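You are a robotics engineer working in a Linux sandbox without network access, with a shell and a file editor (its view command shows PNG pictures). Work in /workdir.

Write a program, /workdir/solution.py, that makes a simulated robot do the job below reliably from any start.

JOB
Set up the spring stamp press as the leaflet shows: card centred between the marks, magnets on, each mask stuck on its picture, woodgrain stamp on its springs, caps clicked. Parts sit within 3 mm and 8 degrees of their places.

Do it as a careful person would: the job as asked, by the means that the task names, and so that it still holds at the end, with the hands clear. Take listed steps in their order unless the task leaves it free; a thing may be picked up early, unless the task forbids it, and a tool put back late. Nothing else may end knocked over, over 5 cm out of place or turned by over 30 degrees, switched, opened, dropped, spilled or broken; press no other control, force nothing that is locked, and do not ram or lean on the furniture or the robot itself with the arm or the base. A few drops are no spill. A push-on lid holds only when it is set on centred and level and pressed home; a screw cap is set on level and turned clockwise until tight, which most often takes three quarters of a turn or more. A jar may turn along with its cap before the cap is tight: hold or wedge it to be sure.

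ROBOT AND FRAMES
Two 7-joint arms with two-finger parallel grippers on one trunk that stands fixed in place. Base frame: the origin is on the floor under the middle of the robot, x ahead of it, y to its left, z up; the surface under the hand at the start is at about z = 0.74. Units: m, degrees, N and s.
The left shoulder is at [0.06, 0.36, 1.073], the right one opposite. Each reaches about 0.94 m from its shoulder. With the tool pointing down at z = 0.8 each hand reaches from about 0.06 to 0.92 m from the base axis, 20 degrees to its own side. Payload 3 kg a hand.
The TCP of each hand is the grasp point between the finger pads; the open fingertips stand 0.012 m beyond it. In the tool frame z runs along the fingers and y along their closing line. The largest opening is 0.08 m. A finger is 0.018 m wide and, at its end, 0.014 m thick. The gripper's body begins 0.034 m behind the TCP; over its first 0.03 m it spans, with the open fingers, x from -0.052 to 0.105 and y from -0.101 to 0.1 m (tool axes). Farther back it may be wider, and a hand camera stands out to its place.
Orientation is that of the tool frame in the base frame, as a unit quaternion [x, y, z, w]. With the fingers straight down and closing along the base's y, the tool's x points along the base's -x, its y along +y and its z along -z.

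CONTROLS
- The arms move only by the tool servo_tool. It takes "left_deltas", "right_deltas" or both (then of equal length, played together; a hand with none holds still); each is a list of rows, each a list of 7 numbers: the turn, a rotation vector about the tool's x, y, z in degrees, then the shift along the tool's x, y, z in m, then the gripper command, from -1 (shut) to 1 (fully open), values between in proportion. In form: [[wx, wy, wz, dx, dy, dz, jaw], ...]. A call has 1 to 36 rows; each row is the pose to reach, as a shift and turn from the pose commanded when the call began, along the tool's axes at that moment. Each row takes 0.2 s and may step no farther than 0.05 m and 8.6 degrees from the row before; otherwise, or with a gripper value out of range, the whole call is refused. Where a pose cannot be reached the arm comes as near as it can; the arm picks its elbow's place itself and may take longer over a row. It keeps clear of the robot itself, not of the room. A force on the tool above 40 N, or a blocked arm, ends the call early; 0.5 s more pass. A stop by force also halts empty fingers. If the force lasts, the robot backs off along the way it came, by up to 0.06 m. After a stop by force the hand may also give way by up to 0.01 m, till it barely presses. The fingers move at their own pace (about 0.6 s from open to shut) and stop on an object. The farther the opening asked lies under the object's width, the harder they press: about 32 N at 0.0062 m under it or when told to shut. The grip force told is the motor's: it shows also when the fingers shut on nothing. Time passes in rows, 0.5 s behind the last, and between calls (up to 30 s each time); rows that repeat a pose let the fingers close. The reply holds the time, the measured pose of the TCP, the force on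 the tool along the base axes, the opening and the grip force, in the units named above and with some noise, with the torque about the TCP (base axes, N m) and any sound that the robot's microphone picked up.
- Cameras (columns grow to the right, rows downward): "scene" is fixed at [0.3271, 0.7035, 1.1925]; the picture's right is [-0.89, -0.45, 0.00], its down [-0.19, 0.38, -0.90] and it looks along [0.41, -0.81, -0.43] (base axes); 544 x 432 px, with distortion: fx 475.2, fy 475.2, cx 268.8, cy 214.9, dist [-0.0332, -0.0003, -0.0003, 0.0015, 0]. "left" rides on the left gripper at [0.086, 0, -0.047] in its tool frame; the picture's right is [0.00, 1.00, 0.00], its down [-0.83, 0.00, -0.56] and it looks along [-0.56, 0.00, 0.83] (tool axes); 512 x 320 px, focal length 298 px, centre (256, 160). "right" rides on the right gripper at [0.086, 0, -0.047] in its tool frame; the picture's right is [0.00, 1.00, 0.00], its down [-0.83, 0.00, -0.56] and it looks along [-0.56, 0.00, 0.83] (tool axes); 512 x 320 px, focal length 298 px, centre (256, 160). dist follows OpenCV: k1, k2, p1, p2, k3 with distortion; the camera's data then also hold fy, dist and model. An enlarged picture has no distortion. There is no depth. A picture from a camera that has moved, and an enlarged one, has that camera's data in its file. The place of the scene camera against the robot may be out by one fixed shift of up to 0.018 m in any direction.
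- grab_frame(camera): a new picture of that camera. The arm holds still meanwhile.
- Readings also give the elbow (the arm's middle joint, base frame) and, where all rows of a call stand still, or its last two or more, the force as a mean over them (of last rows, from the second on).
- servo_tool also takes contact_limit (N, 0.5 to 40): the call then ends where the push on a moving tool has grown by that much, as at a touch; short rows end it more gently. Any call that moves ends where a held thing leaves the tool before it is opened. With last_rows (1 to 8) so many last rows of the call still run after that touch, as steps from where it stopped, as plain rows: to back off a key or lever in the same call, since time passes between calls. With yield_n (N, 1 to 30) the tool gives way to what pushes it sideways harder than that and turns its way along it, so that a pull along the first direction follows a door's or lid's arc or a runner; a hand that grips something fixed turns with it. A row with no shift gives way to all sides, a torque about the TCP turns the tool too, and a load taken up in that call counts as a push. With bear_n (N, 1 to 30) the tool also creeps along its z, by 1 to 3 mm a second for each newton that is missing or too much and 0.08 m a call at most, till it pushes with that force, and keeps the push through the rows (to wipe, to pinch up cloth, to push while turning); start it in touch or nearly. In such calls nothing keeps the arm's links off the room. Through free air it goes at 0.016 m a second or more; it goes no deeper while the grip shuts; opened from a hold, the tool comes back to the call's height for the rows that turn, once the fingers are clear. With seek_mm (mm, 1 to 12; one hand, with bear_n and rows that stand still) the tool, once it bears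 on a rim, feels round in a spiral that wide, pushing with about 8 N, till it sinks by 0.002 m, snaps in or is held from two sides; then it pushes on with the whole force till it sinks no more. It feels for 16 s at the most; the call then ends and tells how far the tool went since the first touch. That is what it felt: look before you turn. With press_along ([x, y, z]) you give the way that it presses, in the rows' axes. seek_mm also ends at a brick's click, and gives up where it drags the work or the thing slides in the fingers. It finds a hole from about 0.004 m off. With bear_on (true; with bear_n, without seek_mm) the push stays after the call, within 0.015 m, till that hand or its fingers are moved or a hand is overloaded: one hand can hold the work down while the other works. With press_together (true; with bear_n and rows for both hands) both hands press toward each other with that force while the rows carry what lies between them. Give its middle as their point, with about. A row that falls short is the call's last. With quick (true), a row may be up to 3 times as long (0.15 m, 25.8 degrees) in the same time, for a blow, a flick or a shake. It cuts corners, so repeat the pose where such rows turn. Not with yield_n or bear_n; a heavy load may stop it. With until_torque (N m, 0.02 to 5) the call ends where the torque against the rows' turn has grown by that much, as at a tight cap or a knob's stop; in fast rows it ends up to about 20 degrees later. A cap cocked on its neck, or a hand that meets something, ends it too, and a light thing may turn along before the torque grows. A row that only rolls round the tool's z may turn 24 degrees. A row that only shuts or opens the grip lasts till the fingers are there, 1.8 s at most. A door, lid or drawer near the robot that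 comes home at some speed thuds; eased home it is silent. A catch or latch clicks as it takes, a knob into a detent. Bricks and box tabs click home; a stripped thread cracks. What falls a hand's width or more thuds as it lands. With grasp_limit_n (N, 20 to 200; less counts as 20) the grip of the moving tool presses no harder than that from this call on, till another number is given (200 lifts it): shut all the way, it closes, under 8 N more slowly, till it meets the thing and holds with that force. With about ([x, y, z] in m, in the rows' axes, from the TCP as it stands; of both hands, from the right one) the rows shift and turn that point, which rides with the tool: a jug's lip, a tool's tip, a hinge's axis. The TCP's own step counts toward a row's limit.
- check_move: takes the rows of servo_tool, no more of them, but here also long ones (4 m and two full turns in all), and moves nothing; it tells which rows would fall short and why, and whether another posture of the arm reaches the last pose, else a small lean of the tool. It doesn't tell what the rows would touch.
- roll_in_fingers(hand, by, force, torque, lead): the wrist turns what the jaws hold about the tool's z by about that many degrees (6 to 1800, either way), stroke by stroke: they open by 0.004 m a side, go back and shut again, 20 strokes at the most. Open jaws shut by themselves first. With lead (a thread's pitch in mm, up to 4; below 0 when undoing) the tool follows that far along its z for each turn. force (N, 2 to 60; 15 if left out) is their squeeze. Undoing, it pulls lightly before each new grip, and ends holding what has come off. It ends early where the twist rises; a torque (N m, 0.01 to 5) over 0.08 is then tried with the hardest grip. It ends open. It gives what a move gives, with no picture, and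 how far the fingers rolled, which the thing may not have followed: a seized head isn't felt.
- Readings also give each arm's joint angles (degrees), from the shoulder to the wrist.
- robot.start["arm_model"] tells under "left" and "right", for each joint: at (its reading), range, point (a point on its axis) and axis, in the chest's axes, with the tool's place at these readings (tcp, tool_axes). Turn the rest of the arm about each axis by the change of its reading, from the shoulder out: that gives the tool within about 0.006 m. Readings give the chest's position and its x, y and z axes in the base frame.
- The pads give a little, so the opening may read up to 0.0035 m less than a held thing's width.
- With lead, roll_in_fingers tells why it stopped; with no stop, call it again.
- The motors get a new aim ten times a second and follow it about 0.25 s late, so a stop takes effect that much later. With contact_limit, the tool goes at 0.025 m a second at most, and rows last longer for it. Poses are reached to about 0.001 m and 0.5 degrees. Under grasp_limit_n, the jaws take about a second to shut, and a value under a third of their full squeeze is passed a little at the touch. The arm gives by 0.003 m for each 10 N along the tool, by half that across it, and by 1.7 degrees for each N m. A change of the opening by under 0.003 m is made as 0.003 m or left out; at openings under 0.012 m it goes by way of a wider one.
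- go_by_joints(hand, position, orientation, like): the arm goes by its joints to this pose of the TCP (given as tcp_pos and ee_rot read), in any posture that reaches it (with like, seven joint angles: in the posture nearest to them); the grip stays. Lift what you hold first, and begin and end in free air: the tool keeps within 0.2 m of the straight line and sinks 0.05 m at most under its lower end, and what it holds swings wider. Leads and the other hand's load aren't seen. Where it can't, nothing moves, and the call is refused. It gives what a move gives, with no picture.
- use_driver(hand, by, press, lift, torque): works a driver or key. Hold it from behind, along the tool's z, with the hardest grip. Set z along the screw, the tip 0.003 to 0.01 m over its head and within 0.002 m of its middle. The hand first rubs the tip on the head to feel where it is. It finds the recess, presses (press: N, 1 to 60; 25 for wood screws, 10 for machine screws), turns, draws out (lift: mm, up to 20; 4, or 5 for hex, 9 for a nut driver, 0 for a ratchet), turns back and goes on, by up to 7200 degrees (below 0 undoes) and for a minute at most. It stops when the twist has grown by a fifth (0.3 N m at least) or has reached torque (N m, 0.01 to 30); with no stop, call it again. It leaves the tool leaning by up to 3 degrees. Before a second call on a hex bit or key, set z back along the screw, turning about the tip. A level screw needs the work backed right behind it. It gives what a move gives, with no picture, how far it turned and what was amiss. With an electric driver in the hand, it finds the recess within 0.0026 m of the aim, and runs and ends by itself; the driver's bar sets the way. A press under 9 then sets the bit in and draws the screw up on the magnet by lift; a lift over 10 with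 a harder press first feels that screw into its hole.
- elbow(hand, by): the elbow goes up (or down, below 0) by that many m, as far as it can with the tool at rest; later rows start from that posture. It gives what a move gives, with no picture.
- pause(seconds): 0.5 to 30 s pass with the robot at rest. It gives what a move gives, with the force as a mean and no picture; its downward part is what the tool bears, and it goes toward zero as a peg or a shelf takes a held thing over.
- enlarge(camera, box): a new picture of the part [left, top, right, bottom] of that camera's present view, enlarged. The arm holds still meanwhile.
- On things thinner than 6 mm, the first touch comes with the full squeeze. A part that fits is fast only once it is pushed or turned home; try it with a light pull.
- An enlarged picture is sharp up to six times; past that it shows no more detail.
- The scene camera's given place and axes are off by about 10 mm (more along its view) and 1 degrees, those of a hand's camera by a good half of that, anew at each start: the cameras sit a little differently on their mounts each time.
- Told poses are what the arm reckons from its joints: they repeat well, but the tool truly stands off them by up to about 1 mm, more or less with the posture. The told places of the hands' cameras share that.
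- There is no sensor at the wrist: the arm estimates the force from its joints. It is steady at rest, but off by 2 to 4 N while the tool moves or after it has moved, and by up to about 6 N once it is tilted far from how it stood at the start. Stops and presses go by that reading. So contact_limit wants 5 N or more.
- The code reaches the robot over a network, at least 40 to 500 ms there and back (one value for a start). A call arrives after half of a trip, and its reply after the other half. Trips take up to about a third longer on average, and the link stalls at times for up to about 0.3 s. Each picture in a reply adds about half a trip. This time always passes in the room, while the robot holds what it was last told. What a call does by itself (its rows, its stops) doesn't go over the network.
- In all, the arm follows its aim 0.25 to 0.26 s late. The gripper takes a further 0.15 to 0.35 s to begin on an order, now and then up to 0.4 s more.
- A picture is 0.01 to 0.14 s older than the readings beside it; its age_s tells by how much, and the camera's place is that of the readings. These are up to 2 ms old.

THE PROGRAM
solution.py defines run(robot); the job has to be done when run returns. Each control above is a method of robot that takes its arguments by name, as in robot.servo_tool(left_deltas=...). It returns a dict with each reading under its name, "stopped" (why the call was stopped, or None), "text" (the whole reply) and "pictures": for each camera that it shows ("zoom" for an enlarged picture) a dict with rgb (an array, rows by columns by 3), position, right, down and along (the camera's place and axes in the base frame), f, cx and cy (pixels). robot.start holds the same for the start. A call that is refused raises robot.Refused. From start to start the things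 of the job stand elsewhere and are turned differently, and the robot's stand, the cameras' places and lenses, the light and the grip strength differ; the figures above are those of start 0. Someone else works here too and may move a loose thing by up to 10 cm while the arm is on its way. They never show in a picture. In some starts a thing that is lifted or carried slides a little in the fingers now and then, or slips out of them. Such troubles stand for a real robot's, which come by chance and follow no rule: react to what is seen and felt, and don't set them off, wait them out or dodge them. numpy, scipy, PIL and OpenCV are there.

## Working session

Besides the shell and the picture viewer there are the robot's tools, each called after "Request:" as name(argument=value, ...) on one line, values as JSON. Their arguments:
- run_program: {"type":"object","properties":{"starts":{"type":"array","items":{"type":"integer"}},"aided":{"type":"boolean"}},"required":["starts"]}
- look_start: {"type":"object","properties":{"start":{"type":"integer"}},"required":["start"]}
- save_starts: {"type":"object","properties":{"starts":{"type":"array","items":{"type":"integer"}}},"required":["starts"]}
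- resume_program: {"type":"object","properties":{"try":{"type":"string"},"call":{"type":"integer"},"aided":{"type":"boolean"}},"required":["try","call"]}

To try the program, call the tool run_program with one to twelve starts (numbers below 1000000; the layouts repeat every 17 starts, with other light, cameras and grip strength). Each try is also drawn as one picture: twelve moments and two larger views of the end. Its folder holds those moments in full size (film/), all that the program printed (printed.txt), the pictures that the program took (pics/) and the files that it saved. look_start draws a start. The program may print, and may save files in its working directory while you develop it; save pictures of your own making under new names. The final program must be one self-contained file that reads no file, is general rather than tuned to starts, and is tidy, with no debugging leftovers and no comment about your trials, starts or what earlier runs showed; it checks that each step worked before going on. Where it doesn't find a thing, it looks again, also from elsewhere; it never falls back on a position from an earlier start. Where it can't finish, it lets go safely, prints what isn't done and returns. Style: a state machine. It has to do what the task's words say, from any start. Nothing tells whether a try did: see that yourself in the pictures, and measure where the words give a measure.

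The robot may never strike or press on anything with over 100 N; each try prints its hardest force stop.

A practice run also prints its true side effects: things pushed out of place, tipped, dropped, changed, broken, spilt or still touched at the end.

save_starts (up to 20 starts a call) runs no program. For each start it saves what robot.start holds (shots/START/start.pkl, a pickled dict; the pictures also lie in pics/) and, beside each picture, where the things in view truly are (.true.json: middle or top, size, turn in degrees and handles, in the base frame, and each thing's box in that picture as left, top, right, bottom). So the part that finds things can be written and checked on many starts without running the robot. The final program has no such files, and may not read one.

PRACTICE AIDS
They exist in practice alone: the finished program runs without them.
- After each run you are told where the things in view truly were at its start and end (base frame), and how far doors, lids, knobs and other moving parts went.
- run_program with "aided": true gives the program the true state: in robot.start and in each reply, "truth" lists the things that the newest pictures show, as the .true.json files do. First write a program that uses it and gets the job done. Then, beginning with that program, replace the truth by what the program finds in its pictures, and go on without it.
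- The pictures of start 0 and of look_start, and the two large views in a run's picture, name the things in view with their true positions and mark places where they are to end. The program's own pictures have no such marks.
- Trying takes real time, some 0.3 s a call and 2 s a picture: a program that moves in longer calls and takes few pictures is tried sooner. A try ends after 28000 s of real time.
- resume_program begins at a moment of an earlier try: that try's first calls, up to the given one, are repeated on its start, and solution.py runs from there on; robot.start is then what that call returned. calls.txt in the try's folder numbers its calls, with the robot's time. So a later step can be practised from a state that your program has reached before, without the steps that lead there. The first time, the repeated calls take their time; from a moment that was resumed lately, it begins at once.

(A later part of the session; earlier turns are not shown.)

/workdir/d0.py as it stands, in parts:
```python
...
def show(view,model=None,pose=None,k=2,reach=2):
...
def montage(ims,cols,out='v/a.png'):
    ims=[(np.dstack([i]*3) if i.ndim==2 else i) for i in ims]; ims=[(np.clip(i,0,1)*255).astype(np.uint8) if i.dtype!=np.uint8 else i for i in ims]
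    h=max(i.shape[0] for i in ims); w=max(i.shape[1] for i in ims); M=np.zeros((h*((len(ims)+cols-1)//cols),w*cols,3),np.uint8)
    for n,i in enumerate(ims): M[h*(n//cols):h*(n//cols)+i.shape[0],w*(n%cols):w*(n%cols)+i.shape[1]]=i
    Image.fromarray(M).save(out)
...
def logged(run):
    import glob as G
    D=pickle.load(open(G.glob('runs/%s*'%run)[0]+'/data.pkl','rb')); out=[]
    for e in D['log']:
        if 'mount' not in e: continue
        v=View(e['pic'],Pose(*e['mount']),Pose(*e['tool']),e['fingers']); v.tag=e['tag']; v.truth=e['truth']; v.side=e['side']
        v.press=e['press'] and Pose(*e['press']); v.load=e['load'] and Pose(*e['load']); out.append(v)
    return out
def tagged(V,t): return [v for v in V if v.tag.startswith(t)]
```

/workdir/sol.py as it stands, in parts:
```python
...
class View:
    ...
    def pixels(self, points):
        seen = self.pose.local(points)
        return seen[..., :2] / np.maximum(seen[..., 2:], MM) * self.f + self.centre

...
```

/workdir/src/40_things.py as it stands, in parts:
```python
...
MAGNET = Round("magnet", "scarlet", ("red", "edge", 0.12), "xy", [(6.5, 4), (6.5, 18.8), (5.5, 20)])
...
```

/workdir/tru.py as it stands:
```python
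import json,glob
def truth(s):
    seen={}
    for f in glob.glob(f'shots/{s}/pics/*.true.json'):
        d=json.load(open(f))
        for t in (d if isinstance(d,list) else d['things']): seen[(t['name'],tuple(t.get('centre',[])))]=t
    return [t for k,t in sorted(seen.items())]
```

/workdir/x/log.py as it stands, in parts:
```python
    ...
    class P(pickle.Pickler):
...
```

```bash
cd /workdir; cat src/70_steps.py
```

```text
# ---------------------------------------------------------------- the steps of the leaflet

class Grip:
    """A way to hold a thing: the tool's pose in the thing's frame, and the jaws' openings.

    `tips` is the height (mm) of the fingertips over the thing's origin, and `skews` are the
    turns of the thing that the closing jaws put right by themselves.
    """

    def __init__(self, tips, yaw, tilt, width=0, slack=0, skews=(0,)):
        axes, lean = hand_axes(yaw, tilt), np.radians(abs(tilt))
        pads = tips + 6.5 * np.cos(lean) + 9 * np.sin(lean)
        self.pose = Pose(mm(0, 0, pads) - axes @ mm(0, 0, 6), axes)
        self.width, self.wide, self.loose = mm(width, width + slack, width + 7)
        self.cost, self.skews = (tilt / 25) ** 2, skews


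class Step:
    """One part of the leaflet: a thing, its place on the press and how it gets there."""

    side = "right"
    squeeze = 20
    clearance = 22 * MM     # from the thing's place up to where it is first held over it
    TILTS = range(-35, 26, 5)

    def __init__(self, name, thing, place, grips=()):
        self.name, self.thing, self.place, self.grips = name, thing, level(place), grips
        self.found = self.view = self.grip = None

    def target(self, bench):
        return bench.press * self.place

    def goal(self, bench):
        """Where the thing is set down next."""
        return self.target(bench)

    def reach_for(self, arm, pose, held, points, opening, skews=(0,)):
        """The best tool pose for having the thing in a pose, and what speaks against it."""
        return arm.best([(pose * way * level((0, 0, 0), skew) * held, abs(skew) / 10)
                         for way in self.thing.symmetries for skew in skews], points, opening)

    def grip_between(self, arm, start, end):
        """The grip that best suits both poses of the thing, with the tool's pose at the first."""
        points, plans = arm.bench.obstacles(without=self.found.p), []
        for grip in self.grips:
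            _, there = self.reach_for(arm, end, grip.pose, points, grip.loose)
            if there < RULED_OUT:
                tool, here = self.reach_for(arm, start, grip.pose, points, grip.wide, grip.skews)
                plans.append(((grip, tool), -grip.cost - here - there))
        return next(iter(ranked(plans, -RULED_OUT)), None)

    def plan(self, arm):
        return self.grip_between(arm, self.found, self.target(arm.bench))

    def look_again(self, arm):
        """Makes sure from close by that the thing is still there, and refines its pose."""
        view = arm.zoom(self.found(self.thing.middle), self.thing.span)
        pose, _ = self.thing.refine([self.view, view], self.found)
        if support(view, self.thing.model, pose) < self.thing.sure - 0.2:
            raise Trouble(f"the {self.name} is no longer where it was")
        return pose

    def pick(self, arm):
        plan = self.plan(arm)
        if plan is None:
            raise Trouble("no grip on it is within reach and clear of its surroundings")
        self.grip, tool = plan
        arm.jaw = self.grip.wide
        arm.travel(tool.shifted(UP * 45 * MM))
        found = self.look_again(arm)
        tool, self.found = found * self.found.inverse() * tool, found
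        arm.go(tool.shifted(UP * 28 * MM), exact=True)
        if not arm.ease(tool):
            raise Trouble(f"the fingers met something on their way to the {self.name}")
        arm.take(self.thing, tool * self.grip.pose.inverse(), self.grip.width, self.squeeze)
        arm.rise(30 * MM)

    def in_hand(self, arm, view):
        """The thing's pose in the tool frame, as a view shows it between the fingers."""
        thing, held = arm.load

        def model(view, tool):
            return [(held(outline), *rest) for outline, *rest in thing.model(view, tool * held)]

        tool, _ = fit([view], model, arm.pose, "z", (8, 4), damping=0.2)
        tool, share = fit([view], model, tool, "xyzYZ", (3, 2, 1.5), 0.7,
                          np.array([1.5, 3, 0.3, 0.5, 0.7]))
        return arm.pose.inverse() * tool * held if share > 0.5 else held

    def carry(self, arm):
        """Brings the thing over its place; gives the tool's pose for seating it."""
        bench = arm.bench
        tool, _ = self.reach_for(arm, self.goal(bench), arm.load[1].inverse(), bench.obstacles(),
                                 self.grip.loose)
        if tool is None:
            raise Trouble(f"the hand cannot bring the {self.name} to its place")
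        way = self.goal(bench).inverse() * tool * arm.load[1]
        arm.travel(tool.shifted(UP * self.clearance))
        view = arm.snap()
        arm.check_load(self.grip.width)
        bench.confirm_press(view)
        arm.load = self.thing, self.in_hand(arm, view)
        return self.goal(bench) * way * arm.load[1].inverse()

    def lower(self, arm, tool):
        """Lowers the thing until it bears on its place."""
        arm.go(tool.shifted(UP * self.clearance), exact=True)
        if arm.feel(tool.shifted(-UP * 4 * MM)) > 7 * MM:
            raise Trouble(f"the {self.name} met something above its place")

    def seat(self, arm, tool):
        self.lower(arm, tool)
        arm.let_go(self.grip.loose)

    def inspect(self, arm):
        """The thing's pose in the frame of its place, or None where it is not seen there."""
        target = self.target(arm.bench)
        arm.look(target(self.thing.middle), 0.2 + self.thing.span / 5)
        view = arm.zoom(target(self.thing.middle), self.thing.span)
        pose, share = self.thing.verify(view, target)
        return target.inverse() * pose if share > self.thing.sure - 0.15 else None

    def is_right(self, error):
        return norm(error.p) < 2 * MM and abs(error.yaw) < 5


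class MagnetStep(Step):
    def __init__(self, name, x, y):
        super().__init__(name, MAGNET, mm(x, y, 1), [Grip(7.5, 0, t, 13, 14) for t in self.TILTS])

    def lower(self, arm, tool):
        """Stops just short of the card: held any closer, the magnet would jerk the press."""
        arm.go(tool.shifted(UP * self.clearance), exact=True)
        if not arm.ease(tool.shifted(UP * 3.3 * MM)):
            raise Trouble(f"the {self.name} met something above its place")


class MaskStep(Step):
    side = "left"

    def __init__(self, mask):
        ways = list(itertools.product((0, 180), self.TILTS))
        super().__init__(mask.name, mask, mask.place + mm(0, 0, 0.6),
                         [Grip(3.5, yaw + 90, tilt, 12, 12) for yaw, tilt in ways]
                         + [Grip(3.5, yaw, tilt, 1.6, 14, range(-30, 31, 10)) for yaw, tilt in ways])
        self.layover = None

    def target(self, bench):
        return bench.press * bench.card * self.place

    def goal(self, bench):
        return self.layover or self.target(bench)

    def plan(self, arm):
        """Where no one grip serves both ends, the mask is first set down in a handier pose."""
        target, self.layover = self.target(arm.bench), None
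        plan = super().plan(arm)
        spots = [self.found.p, *arm.bench.vacated[self.side]]
        for skew, spot in itertools.product((0, -40, 40), spots):
            layover = level(spot, target.yaw + skew)
            if not plan and self.grip_between(arm, layover, target):
                plan = self.grip_between(arm, self.found, layover)
                self.layover = layover
        return plan

    def lower(self, arm, tool):
        """Sets the mask down and, on its picture, presses it on with about 10 N."""
        super().lower(arm, tool)
        if not self.layover:
            arm.play([arm.pose.shifted(-UP * z * MM) for z in (2, 4, 5, 5, 5, 5, 5, 5, 2, 0.5)])


class SpringStep(Step):
    clearance = POST_TIP + 12 * MM

    def __init__(self, name, y):
        super().__init__(name, SPRING, mm(0, y, -4), [Grip(13.5, 0, t, 14, 14) for t in self.TILTS])

    def lower(self, arm, tool):
        arm.go(tool.shifted(UP * self.clearance), exact=True)
        short = arm.feel(tool, step=2.5 * MM)
        if short > POST_TIP - 8 * MM:
            raise Trouble(f"the {self.name} did not go over its post")
        if short > 2 * MM:
            arm.feel(tool, limit=10)


class BarStep(Step):
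    squeeze = 200
    clearance = 31 * MM

    def __init__(self):
        super().__init__(BAR.name, BAR, mm(0, 0, 28.3),
                         [Grip(14.5, yaw, tilt, 30, 24) for yaw in range(0, 180, 15)
                          for tilt in range(-20, 21, 5)])

    def lower(self, arm, tool):
        arm.go(tool.shifted(UP * self.clearance), exact=True)
        short = arm.feel(tool)
        if short > 2 * MM:
            arm.play([arm.pose] * 12, bear_n=7, yield_n=3,
                     press_along=[float(v) for v in -arm.pose.axes[2]])
        if arm.pose.p[2] - tool.p[2] > 18 * MM:
            raise Trouble("the stamp bar did not go over the posts")

    def is_right(self, error):
        return norm(error.p) < 3 * MM and error.tilt < 3


class CapStep(Step):
    squeeze = 200

    def __init__(self, name, y):
        super().__init__(name, CAP, mm(0, y, 37), [Grip(4.5, 0, t, 18, 14) for t in self.TILTS])
        self.clicked = False

    def lower(self, arm, tool):
        arm.go(tool.shifted(UP * self.clearance), exact=True)
        arm.heard.clear()
        short = arm.feel(tool.shifted(-UP * 10 * MM)) - 10 * MM
        if short > 7 * MM:
            raise Trouble(f"the {self.name} did not go over its post")
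        for limit in (16, 28):
            if not arm.heard:
                arm.feel(tool.shifted(-UP * 20 * MM), limit=limit)
        self.clicked = bool(arm.heard)

    def is_right(self, error):
        return self.clicked and norm(error.p) < 3 * MM


class CardStep(Step):
    """The card is raised where it juts out from its rest, and laid down over its far edge.

    Until the jaws shut on it, and after they open, it lies on the heel of the lower pad.
    """

    side = "left"
    squeeze = 200
    HEEL = -4.5 * MM            # along the tool
    HEEL_HEIGHT = 22.3 * MM     # over the table, with the fingertip just clear of it
    REST_HEIGHT = 24 * MM
    ON_REST = 47, 111           # the y of the line that the card turns about, and how far off
    ON_PLATEN = 62, 142         # the heel is then; the shutting jaws squeeze the card out a little

    def __init__(self):
        super().__init__(CARD.name, CARD, mm(0, 0, 1))

    def propping(self, frame, hinge, slope, pitch, opening):
        """The tool pose in which the heel bears a sloping card, to one side of the near post.

        The card rises at `slope` toward the robot, and the fingers point `pitch` below the level.
        """
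        heel = mm(34, hinge[0], 0) - turn(x=-slope) @ mm(0, hinge[1], 0)
        axes = turn(x=90 - pitch) @ DOWN
        return frame * Pose(heel - axes @ (0, -opening / 2, self.HEEL), axes)

    def hinged(self, frame, hinge, rows, first, last):
        """Tool poses and jaw openings for going from one (slope, pitch, opening) to another."""
        stages = np.linspace(first, last, rows + 1)[1:]
        return [self.propping(frame, hinge, *stage) for stage in stages], list(stages[:, 2])

    def under(self, bench, back):
        """The tool pose with the lower finger on the table, `back` short of its place."""
        frame = level((*self.found.p[:2], bench.table + self.HEEL_HEIGHT), self.found.yaw)
        return self.propping(frame * Pose((0, -back, 0)), self.ON_REST, 0, 46, OPEN)

    def pick(self, arm):
        bench, arm.jaw = arm.bench, OPEN
        arm.travel(self.under(bench, 30 * MM).shifted(UP * 50 * MM))
        self.found = self.look_again(arm)
        arm.go(self.under(bench, 30 * MM).shifted(UP * 5 * MM), exact=True)
        if arm.feel(self.under(bench, 20 * MM), self.under(bench, -2 * MM), limit=14) > 3 * MM:
            raise Trouble("the fingers met something on their way to the card")
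        rest = level((*self.found.p[:2], bench.table + self.REST_HEIGHT), self.found.yaw), self.ON_REST
        arm.play(*self.hinged(*rest, 21, (0, 46, OPEN), (17, 45, 14 * MM)))
        arm.play([self.propping(*rest, 17, 45, 10 * MM)] * 2, [0, 0], grasp_limit_n=self.squeeze)
        arm.load = CARD, self.propping(Pose(), self.ON_PLATEN, 0, 0, 0).inverse()
        arm.go(*self.hinged(*rest, 7, (17, 45, 9 * MM), (30, 30, 0))[0])
        arm.rise(40 * MM)
        bench.forget(self.found.p)

    def footing(self, bench):
        return self.propping(bench.press, self.ON_PLATEN, 35, 35, 0).shifted(UP * MM)

    def carry(self, arm):
        arm.travel(self.footing(arm.bench).shifted(UP * 50 * MM))
        arm.bench.confirm_press(arm.snap())
        return self.footing(arm.bench)

    def seat(self, arm, tool):
        platen = arm.bench.press, self.ON_PLATEN
        arm.go(tool.shifted(UP * 10 * MM), tool, exact=True)
        arm.load = None
        arm.play([self.propping(*platen, 35, 35, 12 * MM)] * 3, [12 * MM] * 3)
        arm.play(*self.hinged(*platen, 22, (35, 35, 12 * MM), (9.8, 43, OPEN)))
        arm.go(arm.pose.shifted(arm.bench.press.axes @ mm(0, -20, 0)))
        arm.rise(90 * MM)

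    def inspect(self, arm):
        return arm.bench.card and self.place.inverse() * arm.bench.card

    def is_right(self, error):
        return norm(error.p) < 2.5 * MM and abs(error.yaw) < 3

    def centre(self, arm):
        """Slides the card to the middle under the tips of the spread fingers.

        It goes by a detour, since the card only turns with the fingers while it slides.
        """
        press, error, opening = arm.bench.press, self.inspect(arm), 66 * MM
        options = [(press * error * level(mm(0, y, 1)) * Grip(0, yaw, tilt).pose,
                    (tilt / 5) ** 2 + (y / 15) ** 2 + abs(abs(yaw) - 90) / 30)
                   for y in (0, -15, 15, -30) for yaw in range(-180, 180, 15) for tilt in (0, 5, 10)]
        tool, _ = arm.best(options, arm.bench.obstacles(), opening)
        if tool is None:
            raise Trouble("the hand cannot reach the card on the press")
        arm.jaw = opening
        arm.travel(tool.shifted(UP * 45 * MM))
        arm.bench.confirm_press(arm.snap())
        arm.go(tool.shifted(UP * 6 * MM), exact=True)
        arm.feel(tool.shifted(-UP * 6 * MM))
        arm.play([arm.pose.shifted(-UP * 5 * MM)] * 3)
        start = arm.pose
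        goal = press * error.inverse() * press.inverse() * start
        aside = Pose(goal.p + press.axes @ mm(8, 0, 0), turn(z=-error.yaw / 2) @ start.axes)
        arm.play(arm.way(start, aside, goal, goal, step=2 * MM))
        arm.play([goal] * 2)
        arm.play([arm.pose.shifted(UP * height * MM) for height in (3, 6, 12, 25, 45)])


def leaflet():
    """The steps in the leaflet's order."""
    return [CardStep(), MagnetStep("far magnet", -42, 55), MagnetStep("near magnet", 42, -55),
            *map(MaskStep, MASKS), SpringStep("far spring", 100), SpringStep("near spring", -100),
            BarStep(), CapStep("far cap", 100), CapStep("near cap", -100)]
```

```bash
cd /workdir; cat src/80_job.py; cat x/dev.py x/log.py; cat x/e6.py; cat d0.py; cat L; cat ed.py
```

```text
# ---------------------------------------------------------------- the state machine

class Job:
    """Each state is a method that does its work and returns the next state, or None at the end."""

    ATTEMPTS = 6
    KIT = {"left": [CARD, *MASKS], "right": [MAGNET, SPRING, CAP, BAR]}

    def __init__(self, robot):
        self.robot, self.bench = robot, Bench()
        self.arms = {side: Arm(robot, side, self.bench) for side in self.KIT}
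        self.steps = leaflet()
        self.arm = self.seating = None
        self.card_step = self.steps[0]
        self.attempts, self.slides, self.pulled = 0, 0, 0.0
        self.state = self.calibrate

    @property
    def step(self):
        return self.steps[0]

    def run(self):
        while self.state:
            try:
                self.state = self.state()
            except (Trouble, self.robot.Refused) as trouble:
                print(f"{self.step.name}: {trouble}")
                self.state = self.recover

    # -- getting to know the table

    def spots(self, arm):
        """Points spread over the table, beginning on the arm's own side."""
        return [np.array([x, y * -arm.inward, self.bench.table])
                for y in (0.25, 0.0, 0.48, -0.2) for x in (0.64, 0.78, 0.48)]

    def first_sight(self, arm):
        for spot in sorted(self.spots(arm), key=lambda spot: abs(spot[1])):
            view = arm.look(spot, 0.38, tilts=(0, 10, 20))
            pose = view and find_bare_press(view, level(spot + UP * PLATEN_HEIGHT), 0.3,
                                            range(0, 360, 4))
            if pose:
                return view, pose
        raise Trouble("the press is nowhere to be seen")

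    def sightings(self, arm):
        """The press as one hand's camera sees it from many sides."""
        found = [self.first_sight(arm)]
        press = level(found[0][1].p, found[0][1].yaw)
        facing = turn(z=arm.azimuth(press.p))
        for yaw, tilt, roll in ((-70, 0, 0), (0, 0, -25), (0, -20, 0), (0, 15, 0), (0, 0, 25),
                                (80, 0, 0)):
            axes = hand_axes(yaw * arm.inward, tilt, roll)
            pose, _ = arm.best([(arm.aimed(press.p, 0.25, facing @ turn(y=-lean) @ axes), lean)
                                for lean in range(0, 21, 5)], self.bench.obstacles(), 0, (0,))
            if pose:
                arm.travel(pose)
                view = arm.snap()
                found.append((view, find_bare_press(view, press, 0.15, (-2, 0, 2))))
        return [(view, pose) for view, pose in found if pose]

    def survey(self, arm):
        """Looks over the arm's side of the table for the kit and for what stands in the way."""
        bench, axes, views = self.bench, hand_axes(0, 12), []
        eye = bench.press.p + (-0.2, -0.17 * arm.inward, 0.32) - axes @ arm.camera.p
        for shift in ((0, 0, 0), (0, -0.06 * arm.inward, 0), (-0.045, 0, 0)):
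            arm.travel(Pose(eye + shift, axes))
            views.append(arm.snap())
        bench.clutter = np.r_[bench.clutter, standing_points(views, bench.table)]
        bench.put_press(bench.press)
        bench.note(views[0], self.KIT[arm.side])

    def feel_platen(self, arm):
        """The platen's height, felt with the tips of the shut fingers."""
        press = self.bench.press
        tool, _ = arm.best([(press * level(mm(x, y, 0)) * Grip(0, yaw, 0).pose, 0)
                            for x in (-35, 0, 35) for y in (0, -50) for yaw in range(0, 360, 45)],
                           self.bench.obstacles(), 0)
        if tool is None:
            return None
        arm.travel(tool.shifted(UP * 60 * MM))
        self.bench.confirm_press(arm.snap())
        arm.go(tool.shifted(UP * 12 * MM))
        short = arm.feel(tool.shifted(-UP * 8 * MM))
        height = arm.pose.p[2] - FINGERTIP
        arm.rise(60 * MM)
        return height if 2 * MM < short < 14 * MM else None

    def calibrate(self):
        for arm in self.arms.values():
            arm.jaw = 0
            arm.go(arm.home)
        for side in ("right", "left"):
            if self.arms[side].platen is None:
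                arm = self.take_up(side)
                sightings = self.sightings(arm)
                arm.mount, press, agreeing = calibrated(sightings)
                if agreeing < max(5, len(sightings) - 1):
                    arm.mount = Pose()
                    raise Trouble("the pictures of the press do not agree")
                self.bench.put_press(press)
                self.survey(arm)
                arm.mount, press, _ = calibrated(sightings, self.feel_platen(arm))
                arm.platen = press.p[2]
                self.bench.put_press(press)
        return self.draw_nearer

    def draw_nearer(self):
        """Where the far end of the press is at the end of the arms' reach, pulls it in a little."""
        arm, bench = self.arm, self.bench
        beyond = max(apart(bench.press(mm(0, 100, 0)), self.arms["right"].shoulder),
                     apart(bench.press(mm(20, 50, 0)), self.arms["left"].shoulder)) - 0.82
        pull = min(1.2 * beyond, 42 * MM - self.pulled)
        points = bench.press.local(bench.obstacles())
        ahead = points[(abs(points[:, 0]) < 88 * MM) & (points[:, 1] < -118 * MM), 1]
        pull = min(pull, -128 * MM - ahead.max(initial=-1))
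        tool, _ = arm.best([(bench.press * level(mm(0, -100, 0)) * Grip(12, yaw, 10).pose, 0)
                            for yaw in range(0, 360, 30)], bench.obstacles(), 26 * MM)
        if pull > 10 * MM and tool:
            self.pulled += pull
            arm.jaw = 26 * MM
            arm.travel(tool.shifted(UP * 55 * MM))
            if arm.ease(tool):
                arm.set_jaw(0, grasp_limit_n=20)
                arm.feel(tool.shifted(bench.press.axes @ (0, -pull, 0)), limit=20, step=3 * MM)
                bench.put_press(bench.press.shifted((arm.pose.p - tool.p) * (1, 1, 0)))
            arm.let_go(26 * MM)
            self.locate_press()
        return self.find

    def take_up(self, side):
        """Makes that arm the working one, with the other one out of its way."""
        if self.arm and self.arm.side != side:
            self.arm.travel(self.arm.home)
        self.arm = self.arms[side]
        return self.arm

    def locate_press(self):
        """Looks at the press, which is loose, and gives the view in which it was found."""
        arm, bench = self.arm, self.bench
        last = level((*bench.press.p[:2], arm.platen), bench.press.yaw)
        for distance, yaw in ((0.24, 0), (0.3, 45), (0.38, 0), (0.38, -45)):
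            view = arm.look(last.p, distance, yaws=(yaw, yaw + 30))
            for anew in (False, True) if view else ():
                guess = guess_press(view, last, 0.25, range(-40, 41, 4)) if anew else last
                pose, share = fit([view], covered_press_model, guess, "xyZ", (6, 3, 1.5))
                if share > 0.6:
                    bench.put_press(pose)
                    if apart(pose.p, last.p) < 20 * MM:
                        return view
                    last = pose
                    break
        raise Trouble("the press is not where it was")

    # -- one step of the leaflet

    def begin(self):
        self.attempts = self.slides = 0
        if self.step.side != self.arm.side:
            self.take_up(self.step.side)
            self.locate_press()
        return self.find

    def find(self):
        """Looks for the step's thing where it was last seen, and then all over the table."""
        arm, bench, thing = self.arm, self.bench, self.step.thing
        spots, tried = [pose.p for pose in bench.seen.get(thing, [])[:3]] + self.spots(arm), []
        while spots and len(tried) < 20:
            tried.append(spots.pop(0))
            view = arm.look(tried[-1], 0.24 + thing.span / 5)
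            if view is None:
                continue
            bench.note(view, self.KIT[arm.side])
            for guess in bench.seen[thing][:5]:
                if view.shows(guess(1.3 * thing.bounds)).all():
                    close = arm.zoom(guess(thing.middle), thing.span)
                    pose, share = thing.settle([close], guess)
                    if share > thing.sure and -8 * MM < pose.p[2] - bench.table < 40 * MM:
                        self.step.found, self.step.view = pose, close
                        return self.pick
                elif apart(tried + spots[:3], guess.p).min() > 30 * MM:
                    spots.insert(0, guess.p)
        raise Trouble("it is nowhere to be seen")

    def pick(self):
        self.step.pick(self.arm)
        return self.carry

    def carry(self):
        self.seating = self.step.carry(self.arm)
        return self.seat

    def seat(self):
        self.step.seat(self.arm, self.seating)
        return self.check_card

    def check_card(self):
        """Sees where the press and the card are now, and whether the card needs centring."""
        bench, laying = self.bench, self.step is self.card_step
        card, share = CARD.verify(self.locate_press(), self.card_step.target(bench))
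        if share > 0.55 or laying:
            bench.card = bench.press.inverse() * card if share > 0.55 else None
        error, slack = self.card_step.inspect(self.arm), 1 if laying else 1.6
        if error and self.slides < 5 and BAR not in [thing for thing, _ in bench.seated]:
            if norm(error.p) > slack * 1.2 * MM or abs(error.yaw) > slack * 0.9:
                return self.centre
        return self.check

    def centre(self):
        self.slides += 1
        self.bench.seen[CARD] = []
        self.card_step.centre(self.arm)
        return self.check_card

    def check(self):
        step, bench = self.step, self.bench
        error = step.inspect(self.arm)
        if error is None:
            return self.retry()
        if not step.is_right(error):
            bench.seen[step.thing] = [step.target(bench) * error, *bench.seen[step.thing]]
            return self.retry()
        bench.seated.append((step.thing, bench.press.inverse() * step.target(bench)))
        bench.forget(step.target(bench).p)
        self.steps.pop(0)
        return self.begin if self.steps else self.finish

    # -- when something has gone wrong

    def retry(self):
        self.attempts += 1
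        return self.find if self.attempts < self.ATTEMPTS else self.finish

    def recover(self):
        self.attempts += 1
        if self.attempts >= self.ATTEMPTS:
            return self.finish
        if self.arms["left"].platen is None:
            return self.calibrate
        self.arm.rise(30 * MM)
        if not self.arm.is_loaded():
            self.arm.load = None
            return self.check_card
        self.locate_press()
        return self.carry

    def finish(self):
        for arm in self.arms.values():
            with contextlib.suppress(Trouble, self.robot.Refused):
                arm.travel(arm.home)
        if self.steps:
            print("Not done:", ", ".join(step.name for step in self.steps))
        return None


def run(robot):
    Job(robot).run()
import pickle
np.set_printoptions(precision=4,suppress=True,linewidth=200)
def fmt(p): return 'None' if p is None else '(%.1f %.1f %.1f | %.1f t%.1f)'%(*(p.p*1e3),p.yaw,p.tilt)
class Rec:
    def __init__(s,robot): s.r=robot; s.start=robot.start; s.Refused=robot.Refused; s.log=[]; s.tag=''; s.truth={}; s.last=[]; s.n=0; s.note(robot.start)
    def note(s,r):
        if r.get('truth'): s.last=r['truth']
        for name in {t['name'] for t in r.get('truth') or []}:
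            new=[t for t in r['truth'] if t['name']==name]
            if len(new)>=len(s.truth.get(name,[])): s.truth[name]=new
    def T(s,n): return [t for k,v in s.truth.items() if n in k for t in v]
    def now(s,n): return ' '.join('(%.1f %.1f %.1f y%.1f t%.0f)'%(*np.array(t['centre'])*1e3,t['yaw'],t.get('tilt',0)) for t in s.last if n in t['name'])
    def __getattr__(s,n):
        def f(**k):
            s.n+=1; r=getattr(s.r,n)(**k); s.note(r); s.reply=r
            for p in (r.get('pictures') or {}).values(): s.log.append(dict(tag=s.tag,side=k.get('camera'),pic=p,truth=r.get('truth')))
            return r
        return f
def rep(a,t):
    r=a.reading; print(t,r['clock'],np.array(a.read('tcp_pos'))*1e3,'F',a.read('ft_force'),'op',a.read('opening'),a.read('grip_force'),(r['stopped'] or '')[:70],r.get('heard',''))
import os
SAVE=True
def _tap(cls,name,fn):
    old=getattr(cls,name)
    def new(s,*a,**k):
        r=old(s,*a,**k); fn(s,r,*a); return r
    new.__name__=name; setattr(cls,name,new)
TN={'magnet':'knob magnet','spring':'coil','cap':'post cap','card':'card panel','stamp bar':'stamp bar'}
def tru(robot,thing,near):
    T=[t for t in robot.last if TN.get(thing.name,thing.name) in t['name']]
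    if not T: return '?'
    t=min(T,key=lambda t:norm(np.array(t['centre'])-near.p)); c=near(mm(0,0,{'magnet':10,'spring':16,'cap':9,'card':-.5,'stamp bar':15.5}.get(thing.name,8)))
    return 'err(%.1f %.1f %.1f y%.1f t%.0f/%.0f)'%(*(c-t['centre'])*1e3,0 if isinstance(thing,Round) else wrap(near.yaw-t['yaw']),near.tilt,t.get('tilt',0))
def run(robot):
    robot=Rec(robot); out=open('log.txt','w'); os.makedirs('st',exist_ok=True)
    THINGS={t.name:t for t in (CARD,BAR,MAGNET,SPRING,CAP,*MASKS)}
    class P(pickle.Pickler):
        def persistent_id(s,o):
            if o is robot: return ('robot',)
            if isinstance(o,type) and globals().get(o.__name__) is o: return ('class',o.__name__)
            if isinstance(o,(Card,Bar,Round,Mask)): return ('thing',o.name)
    class U(pickle.Unpickler):
        def persistent_load(s,i): return robot if i[0]=='robot' else globals()[i[1]] if i[0]=='class' else THINGS[i[1]]
    RES=globals().get('RESUME')
    if RES:
        import glob; d,robot.start,robot.n,name=U(open(glob.glob('/workdir/runs/%s*/st/%d_*'%RES)[0],'rb')).load()
        J=Job(robot); J.__dict__.update(d)
        fresh={s.name:s for s in leaflet()}
        for s in J.steps: s.__dict__.update({k:v for k,v in fresh[s.name].__dict__.items() if k not in s.__dict__ or k=='grips'})
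        for side,a in J.arms.items(): a.__dict__.update({k:v for k,v in Arm(robot,side,J.bench).__dict__.items() if k not in a.__dict__})
        J.bench.__dict__.update({k:v for k,v in Bench().__dict__.items() if k not in J.bench.__dict__})
    else: J=Job(robot); name='calibrate'
    def save(n):
        if n in('begin','find','centre','pick','carry','seat','check_card'):
            with open('st/%d_%s'%(robot.n,n),'wb') as f: P(f).dump(({k:v for k,v in J.__dict__.items() if k!='state'},robot.start,robot.n,n))
    def say(*a): print('%4.0f #%d'%(max(x.reading['clock'] for x in J.arms.values()),robot.n),*a,file=out,flush=True)
    def wrapstate(n):
        old=getattr(Job,n)
        def new(s):
            robot.tag=n+':'+(s.steps[0].name if s.steps else ''); st=s.steps[0] if s.steps else None
            if SAVE: save(n)
            try: r=old(s)
            except Exception as e: say('!!',robot.tag,repr(e)[:200]); raise
            if n=='find': say(robot.tag,fmt(st.found),tru(robot,st.thing,st.found))
            if n=='pick': say('  pick',fmt(st.found),tru(robot,st.thing,st.found),'op',s.arm.read('opening'),'hand yaw %.0f tilt %.0f'%(wrap(s.arm.split(s.arm.pose)[1]),np.degrees(np.arcsin(s.arm.pose.axes[2,0]))*-1),'layover' if getattr(st,'layover',None) else '')
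            if n=='carry' and st.grip: say('  held',fmt(st.grip.pose*s.arm.load[1]),tru(robot,st.thing,s.arm.pose*s.arm.load[1]),'op',s.arm.read('opening'),CONF[0])
            if n=='carry' and not st.grip: say('  held',CONF[0])
            if n=='check_card': CONF[1]='card %s press %s'%(fmt(s.bench.card),fmt(s.bench.press))
            if n=='check_card' and r.__name__!='check': say('  '+CONF[1],'->',r.__name__)
            if n=='check': e=CONF[2]; say('  check',fmt(e),e and tru(robot,st.thing,st.target(s.bench)*e),CONF[1],'->',r.__name__)
            if n in('calibrate','draw_nearer'): say(n,fmt(s.bench.press),robot.now('stamp press'),[round(a.platen*1e3,1) for a in s.arms.values()])
            return r
        new.__name__=n; setattr(Job,n,new)
    for n in 'calibrate draw_nearer begin find pick carry seat check_card check centre recover finish'.split(): wrapstate(n)
    def felt(a,r,goal,*k):
        if robot.tag.startswith('seat') or r>.0015: say('    feel short %.1f'%(r*1e3),a.reading.get('heard',''),a.read('ft_force'))
    _tap(Arm,'feel',felt)
    def played(a,r,*k):
        if r and 'changed by as much' not in r: say('    STOP',r[:200])
        elif a.reading.get('heard') and not robot.tag.endswith('cap'): say('    HEARD',a.reading['heard'])
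    _tap(Arm,'play',played)
    oldc=Bench.confirm_press
    def conf(b,v):
        p=b.press; q,sh=fit([v],b.press_model,p,"xyZ",(4,2,1.5),.7,damping=1); CONF[0]='conf %s %.2f'%(fmt(p.inverse()*q),sh)
        if sh<.6: say('    '+CONF[0])
        oldc(b,v)
    Bench.confirm_press=conf; CONF=['','',None]
    for c in (Step,CardStep): _tap(c,'inspect',lambda s,r,*a:CONF.__setitem__(2,r))
    oldview=Arm.view
    def view(a,p):
        v=oldview(a,p)
        if robot.log and robot.log[-1]['pic'] is p: robot.log[-1].update(mount=(a.mount.p,a.mount.axes),tool=(a.pose.p,a.pose.axes),fingers=v.fingers,press=J.bench.press and (J.bench.press.p,J.bench.press.axes),load=a.load and (a.load[1].p,a.load[1].axes))
        return v
    Arm.view=view
    J.state=getattr(J,name)
    try: globals().get('experiment',lambda J,r,s:J.run())(J,robot,say)
    except Exception:
        import traceback; say('CRASH',traceback.format_exc()[-900:])
    finally: pickle.dump(dict(log=robot.log,clutter=J.bench.clutter),open('data.pkl','wb'))
RESUME=('021',118)
def experiment(J,robot,say):
    arm=J.arm; arm.rise(.02); base=arm.pose; cmd=Pose(); say(robot.reply['text'][:700])
    def mv(d,rows=1,t=''):
        nonlocal cmd
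        d=np.array(d,float)*MM
        arm.reading=robot.servo_tool(right_deltas=[[0,0,0,*map(float,d*min(1,(k+1)/max(1,rows-2))),-1.] for k in range(rows)])
        cmd=cmd*Pose(d); e=(base*cmd).inverse()*arm.pose
        say(t,d*1e3,rows,np.round(e.p*1e3,1),np.round(turn_of(e.axes),1))
    for d,r in [((0,0,0),1),((0,0,0),3),((0,0,-1),1),((0,0,-1),1),((0,0,-1),3),((0,0,1),1),((0,0,1),1),((0,0,0),5),((0,.5,0),1),((0,.5,0),1),((0,-.5,0),1),((0,0,-10),3),((0,0,0),1),((0,0,10),3),((0,0,-10),12),((0,0,10),12),((0,0,0),1)]: mv(d,r)
from sol import *
import sol,pickle,time,json,glob
from PIL import Image
from dev import load
from tru import truth
np.set_printoptions(precision=4,suppress=True,linewidth=200)
def show(view,model=None,pose=None,k=2,reach=2):
    im=cv2.resize((view.rgb*255).astype(np.uint8),None,fx=k,fy=k,interpolation=cv2.INTER_CUBIC)
    for m,p in ([(model,pose)] if callable(model) else model or []):
        if p is None: continue
        for part in m(view,p):
            t=Trace(view,p,reach*MM,*part)
            for e in view.pixels(p(part[0])):
                e=np.clip((e+.5)*k-.5,-5000,5000); cv2.line(im,tuple(np.round(e[0]*16).astype(int)),tuple(np.round(e[1]*16).astype(int)),(255,0,255),1,cv2.LINE_AA,4)
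            for q in t.found: cv2.circle(im,tuple(np.round(((q+.5)*k-.5)*16).astype(int)),16,(0,255,0),-1,cv2.LINE_AA,4)
    return im
def montage(ims,cols,out='v/a.png'):
    ims=[(np.dstack([i]*3) if i.ndim==2 else i) for i in ims]; ims=[(np.clip(i,0,1)*255).astype(np.uint8) if i.dtype!=np.uint8 else i for i in ims]
    h=max(i.shape[0] for i in ims); w=max(i.shape[1] for i in ims); M=np.zeros((h*((len(ims)+cols-1)//cols),w*cols,3),np.uint8)
    for n,i in enumerate(ims): M[h*(n//cols):h*(n//cols)+i.shape[0],w*(n%cols):w*(n%cols)+i.shape[1]]=i
    Image.fromarray(M).save(out)
def fmt(p): return 'None' if p is None else '(%.1f %.1f %.1f | %.1f t%.1f)'%(*(p.p*1e3),p.yaw,p.tilt)
def data(run):
    D=pickle.load(open(run+'/data.pkl','rb'))
    for h in ('left','right'):
        D[h]={k:Pose(*v) for k,v in D[h].items()}
    return D
def views(D,tag,side=None):
    return [View(e['pic'],D[e['side']]['mount']) for e in D['log'] if e['tag'].startswith(tag) and side in (None,e['side'])]
def runs(): return sorted(set(f[:-9] for f in glob.glob('runs/009*/data.pkl')+glob.glob('runs/010*/data.pkl')),key=lambda r:int(r.split('start')[1]))
def logged(run):
    import glob as G
    D=pickle.load(open(G.glob('runs/%s*'%run)[0]+'/data.pkl','rb')); out=[]
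    for e in D['log']:
        if 'mount' not in e: continue
        v=View(e['pic'],Pose(*e['mount']),Pose(*e['tool']),e['fingers']); v.tag=e['tag']; v.truth=e['truth']; v.side=e['side']
        v.press=e['press'] and Pose(*e['press']); v.load=e['load'] and Pose(*e['load']); out.append(v)
    return out
def tagged(V,t): return [v for v in V if v.tag.startswith(t)]
#!/bin/sh
# logs of the last run (or of run $1)
cd /workdir; n=${1:-$(ls -d runs/* | tail -1 | cut -c6-8)}; for d in runs/${n}_*; do echo "== $d"; cat $d/log.txt; done | sed 's/ t0\.0//g; s/np.float64//g; s/ t0\/0//g; s/ y0\.0//g'
def edit(f,*pairs):
    t=open(f).read()
    for a,b in zip(pairs[::2],pairs[1::2]):
        assert t.count(a)==1,(t.count(a),a)
        t=t.replace(a,b)
    open(f,'w').write(t)
def between(f,a,b,new):
    t=open(f).read(); assert t.count(a)==1,(t.count(a),a)
    i=t.index(a); j=t.index(b,i) if b else len(t)
    open(f,'w').write(t[:i]+new+t[j:])
```

```bash
cd /workdir; ./L 025; ls runs/025*/ runs/025*/st; ls runs
```

```text
== runs/025_start1
  46 #26     feel short 8.1  [0.7, 0.7, 0.6]
  93 #52     feel short 8.1  [0.5, 1.2, 0.8]
  94 #53 calibrate (606.4 -7.9 755.6 | -88.9) (607.0 -8.0 773.0 y-89.0 t0) [(755.6), (755.9)]
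  94 #53 draw_nearer (606.4 -7.9 755.6 | -88.9) (607.0 -8.0 773.0 y-89.0 t0) [(755.6), (755.9)]
  99 #58 find:card (516.2 159.1 765.7 | -88.4) err(-0.8 0.1 1.2 y-0.4)
 120 #66   pick (516.5 159.1 765.1 | -88.4) err(-19.5 -0.9 -53.4 y-2.4 t0/30) op 0.0 hand yaw -89 tilt 0 
 123 #68   held conf (0.1 0.4 0.0 | 0.0) 1.00
 137 #75   card (1.8 6.7 1.0 | 5.4) press (606.6 -7.4 755.6 | -89.0) -> centre
 144 #79     feel short 5.4  [1.1, 0.7, 0.8]
 152 #85   card (-0.0 1.3 1.0 | 1.4) press (606.5 -7.6 755.6 | -89.0) -> centre
 160 #90     feel short 5.4  [0.7, 0.8, 1.5]
 169 #96   card (-1.6 -0.1 1.0 | 0.2) press (606.5 -7.5 755.6 | -89.0) -> centre
 175 #100     feel short 5.4  [1.2, 0.0, 0.6]
 184 #106   check (0.8 -0.2 0.0 | -0.4) err(-0.8 0.8 0.1 y-0.4) card (0.8 -0.2 1.0 | -0.4) press (606.4 -7.4 755.6 | -89.0) -> begin
 195 #113 find:far magnet (601.4 -295.3 745.9 | 0.0) err(1.4 -0.3 -2.1)
 205 #120   pick (600.5 -295.9 747.7 | 0.0) err(0.5 -0.9 -30.3) op 0.0122 hand yaw 0 tilt 0 
 210 #122   held (-4.6 0.4 3.1 | -0.0 t1.0) err(-0.1 -5.0 2.6) op 0.0122 conf (0.0 0.0 0.0 | 0.3) 0.60
 213 #124     feel short 0.5  [0.8, 1.4, 0.0]
 220 #131   check (-3.7 -1.9 0.0 | 0.0) err(0.6 -0.4 0.9) card (1.5 -1.1 1.0 | -0.4) press (608.3 -8.0 755.9 | -89.0) -> find
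 228 #140 find:far magnet (584.6 -367.9 742.1 | 0.0) err(0.6 -2.9 -5.9)
 238 #146   pick (584.0 -365.1 747.8 | 0.0) err(-0.0 -1.1 -30.2) op 0.0122 hand yaw 0 tilt 0 
 243 #148     conf (-0.0 0.5 0.0 | 0.3) 0.59
 243 #148   held (-1.9 0.1 -1.4 | -0.2 t1.7) err(0.8 -1.5 0.7 t1/0) op 0.0122 conf (-0.0 0.5 0.0 | 0.3) 0.59
 246 #151     feel short 15.6  [0.8, 1.2, -0.6]
 248 #152     feel short 13.0  [1.2, -0.2, 0.4]
 248 #152 !! seat:far magnet Trouble('the far magnet met something above its place')
 256 #157     conf (-3.0 1.1 0.0 | 0.9) 0.43
 256 #157   held (-2.7 0.4 2.8 | -0.3 t2.5) err(0.6 -2.1 -0.0 t1/11) op 0.0122 conf (-3.0 1.1 0.0 | 0.9) 0.43
 259 #159     feel short 14.5  [1.2, 1.3, -0.6]
 260 #160     feel short 11.1  [-0.2, 2.2, 0.3]
 260 #160 !! seat:far magnet Trouble('the far magnet met something above its place')
 268 #165     conf (-4.9 0.2 0.0 | 0.5) 0.49
 268 #165   held (-3.6 0.4 3.3 | -0.2 t3.1) err(-0.0 -3.5 0.3 t1/12) op 0.0122 conf (-4.9 0.2 0.0 | 0.5) 0.49
 271 #167     feel short 11.3  [0.6, 0.2, 2.1]
 273 #168     feel short 9.2  [1.0, 1.2, 0.0]
 273 #168 !! seat:far magnet Trouble('the far magnet met something above its place')
 291 #179     conf (0.4 0.5 0.0 | 0.3) 0.31
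 291 #179 !! carry:far magnet Trouble('the press is no longer where it was')
 298 #184     conf (-0.0 0.4 0.0 | 0.3) 0.31
 298 #184 !! carry:far magnet Trouble('the press is no longer where it was')
runs/025_start1/:
calls.txt
data.pkl
film
film.png
log.txt
pics
printed.txt
solution.py
st

runs/025_start1/st:
104_check_card
106_begin
109_find
113_pick
120_carry
122_seat
126_check_card
131_find
140_pick
146_carry
148_seat
155_carry
157_seat
163_carry
165_seat
177_carry
182_carry
53_find
58_pick
66_carry
68_seat
73_check_card
75_centre
83_check_card
85_centre
94_check_card
96_centre
002_start1
003_start6
004_start6
005_start6
006_start6
007_start6
008_start6
009_start4
009_start8
010_start0
010_start1
010_start10
010_start12
010_start13
010_start14
010_start15
010_start2
010_start6
010_start7
010_start9
011_start1
012_start1
013_start1
014_start1
015_start1
016_start1
017_start1
018_start1
019_start1
020_start1
021_start1
022_start1
023_start1
024_start1
025_start1
```

View /workdir/start0/pics/000_scene.png

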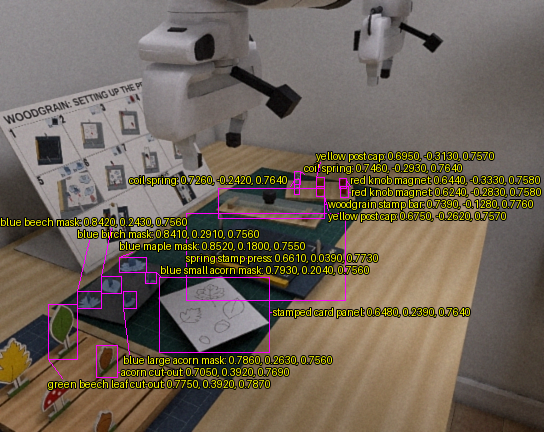

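```bash
cd /workdir; cat > t20.py <<'E'
from d0 import *
V=logged('025')
for i,v in enumerate(V):
    if 'magnet' in v.tag: print(i,v.tag,v.f,v.size)
c=tagged(V,'carry:far')
f=tagged(V,'find:far')
k=tagged(V,'check:far')
def crop(v,p,m,pose,half=45,k=5):
    im=show(v,m,pose,k) if m else show(v,None,None,k)
    q=(v.pixels(p)*k).astype(int); h=half*k
    im=np.pad(im,((h,h),(h,h),(0,0)))
    return im[q[1]:q[1]+2*h,q[0]:q[0]+2*h]
v=c[0]; P=v.tool*v.load
ims=[crop(v,P(MAGNET.middle),None,None),crop(v,P(MAGNET.middle),MAGNET.model,P),show(v,None,None,1)]+[show(x,None,None,1) for x in f+k]
montage(ims,3)
E
python3 t20.py
```

```text
34 begin:far magnet 297.6 [512 320]
35 find:far magnet 297.6 [512 320]
36 find:far magnet 1099.4 [512 320]
37 find:far magnet 1128.4 [512 320]
38 pick:far magnet 635.2 [512 320]
39 carry:far magnet 297.6 [512 320]
40 check_card:far magnet 297.6 [512 320]
41 check:far magnet 297.6 [512 320]
42 check:far magnet 976.2 [512 320]
43 find:far magnet 297.6 [512 320]
44 find:far magnet 1141.4 [512 320]
45 find:far magnet 297.6 [512 320]
46 find:far magnet 1099.7 [512 320]
47 find:far magnet 297.6 [512 320]
48 find:far magnet 948.8 [512 320]
49 pick:far magnet 635.3 [512 320]
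50 carry:far magnet 297.6 [512 320]
51 recover:far magnet 297.6 [512 320]
52 carry:far magnet 297.6 [512 320]
53 recover:far magnet 297.6 [512 320]
54 carry:far magnet 297.6 [512 320]
55 recover:far magnet 297.6 [512 320]
56 recover:far magnet 297.6 [512 320]
57 recover:far magnet 297.6 [512 320]
58 recover:far magnet 297.6 [512 320]
59 carry:far magnet 297.6 [512 320]
60 recover:far magnet 297.6 [512 320]
61 carry:far magnet 297.6 [512 320]
```

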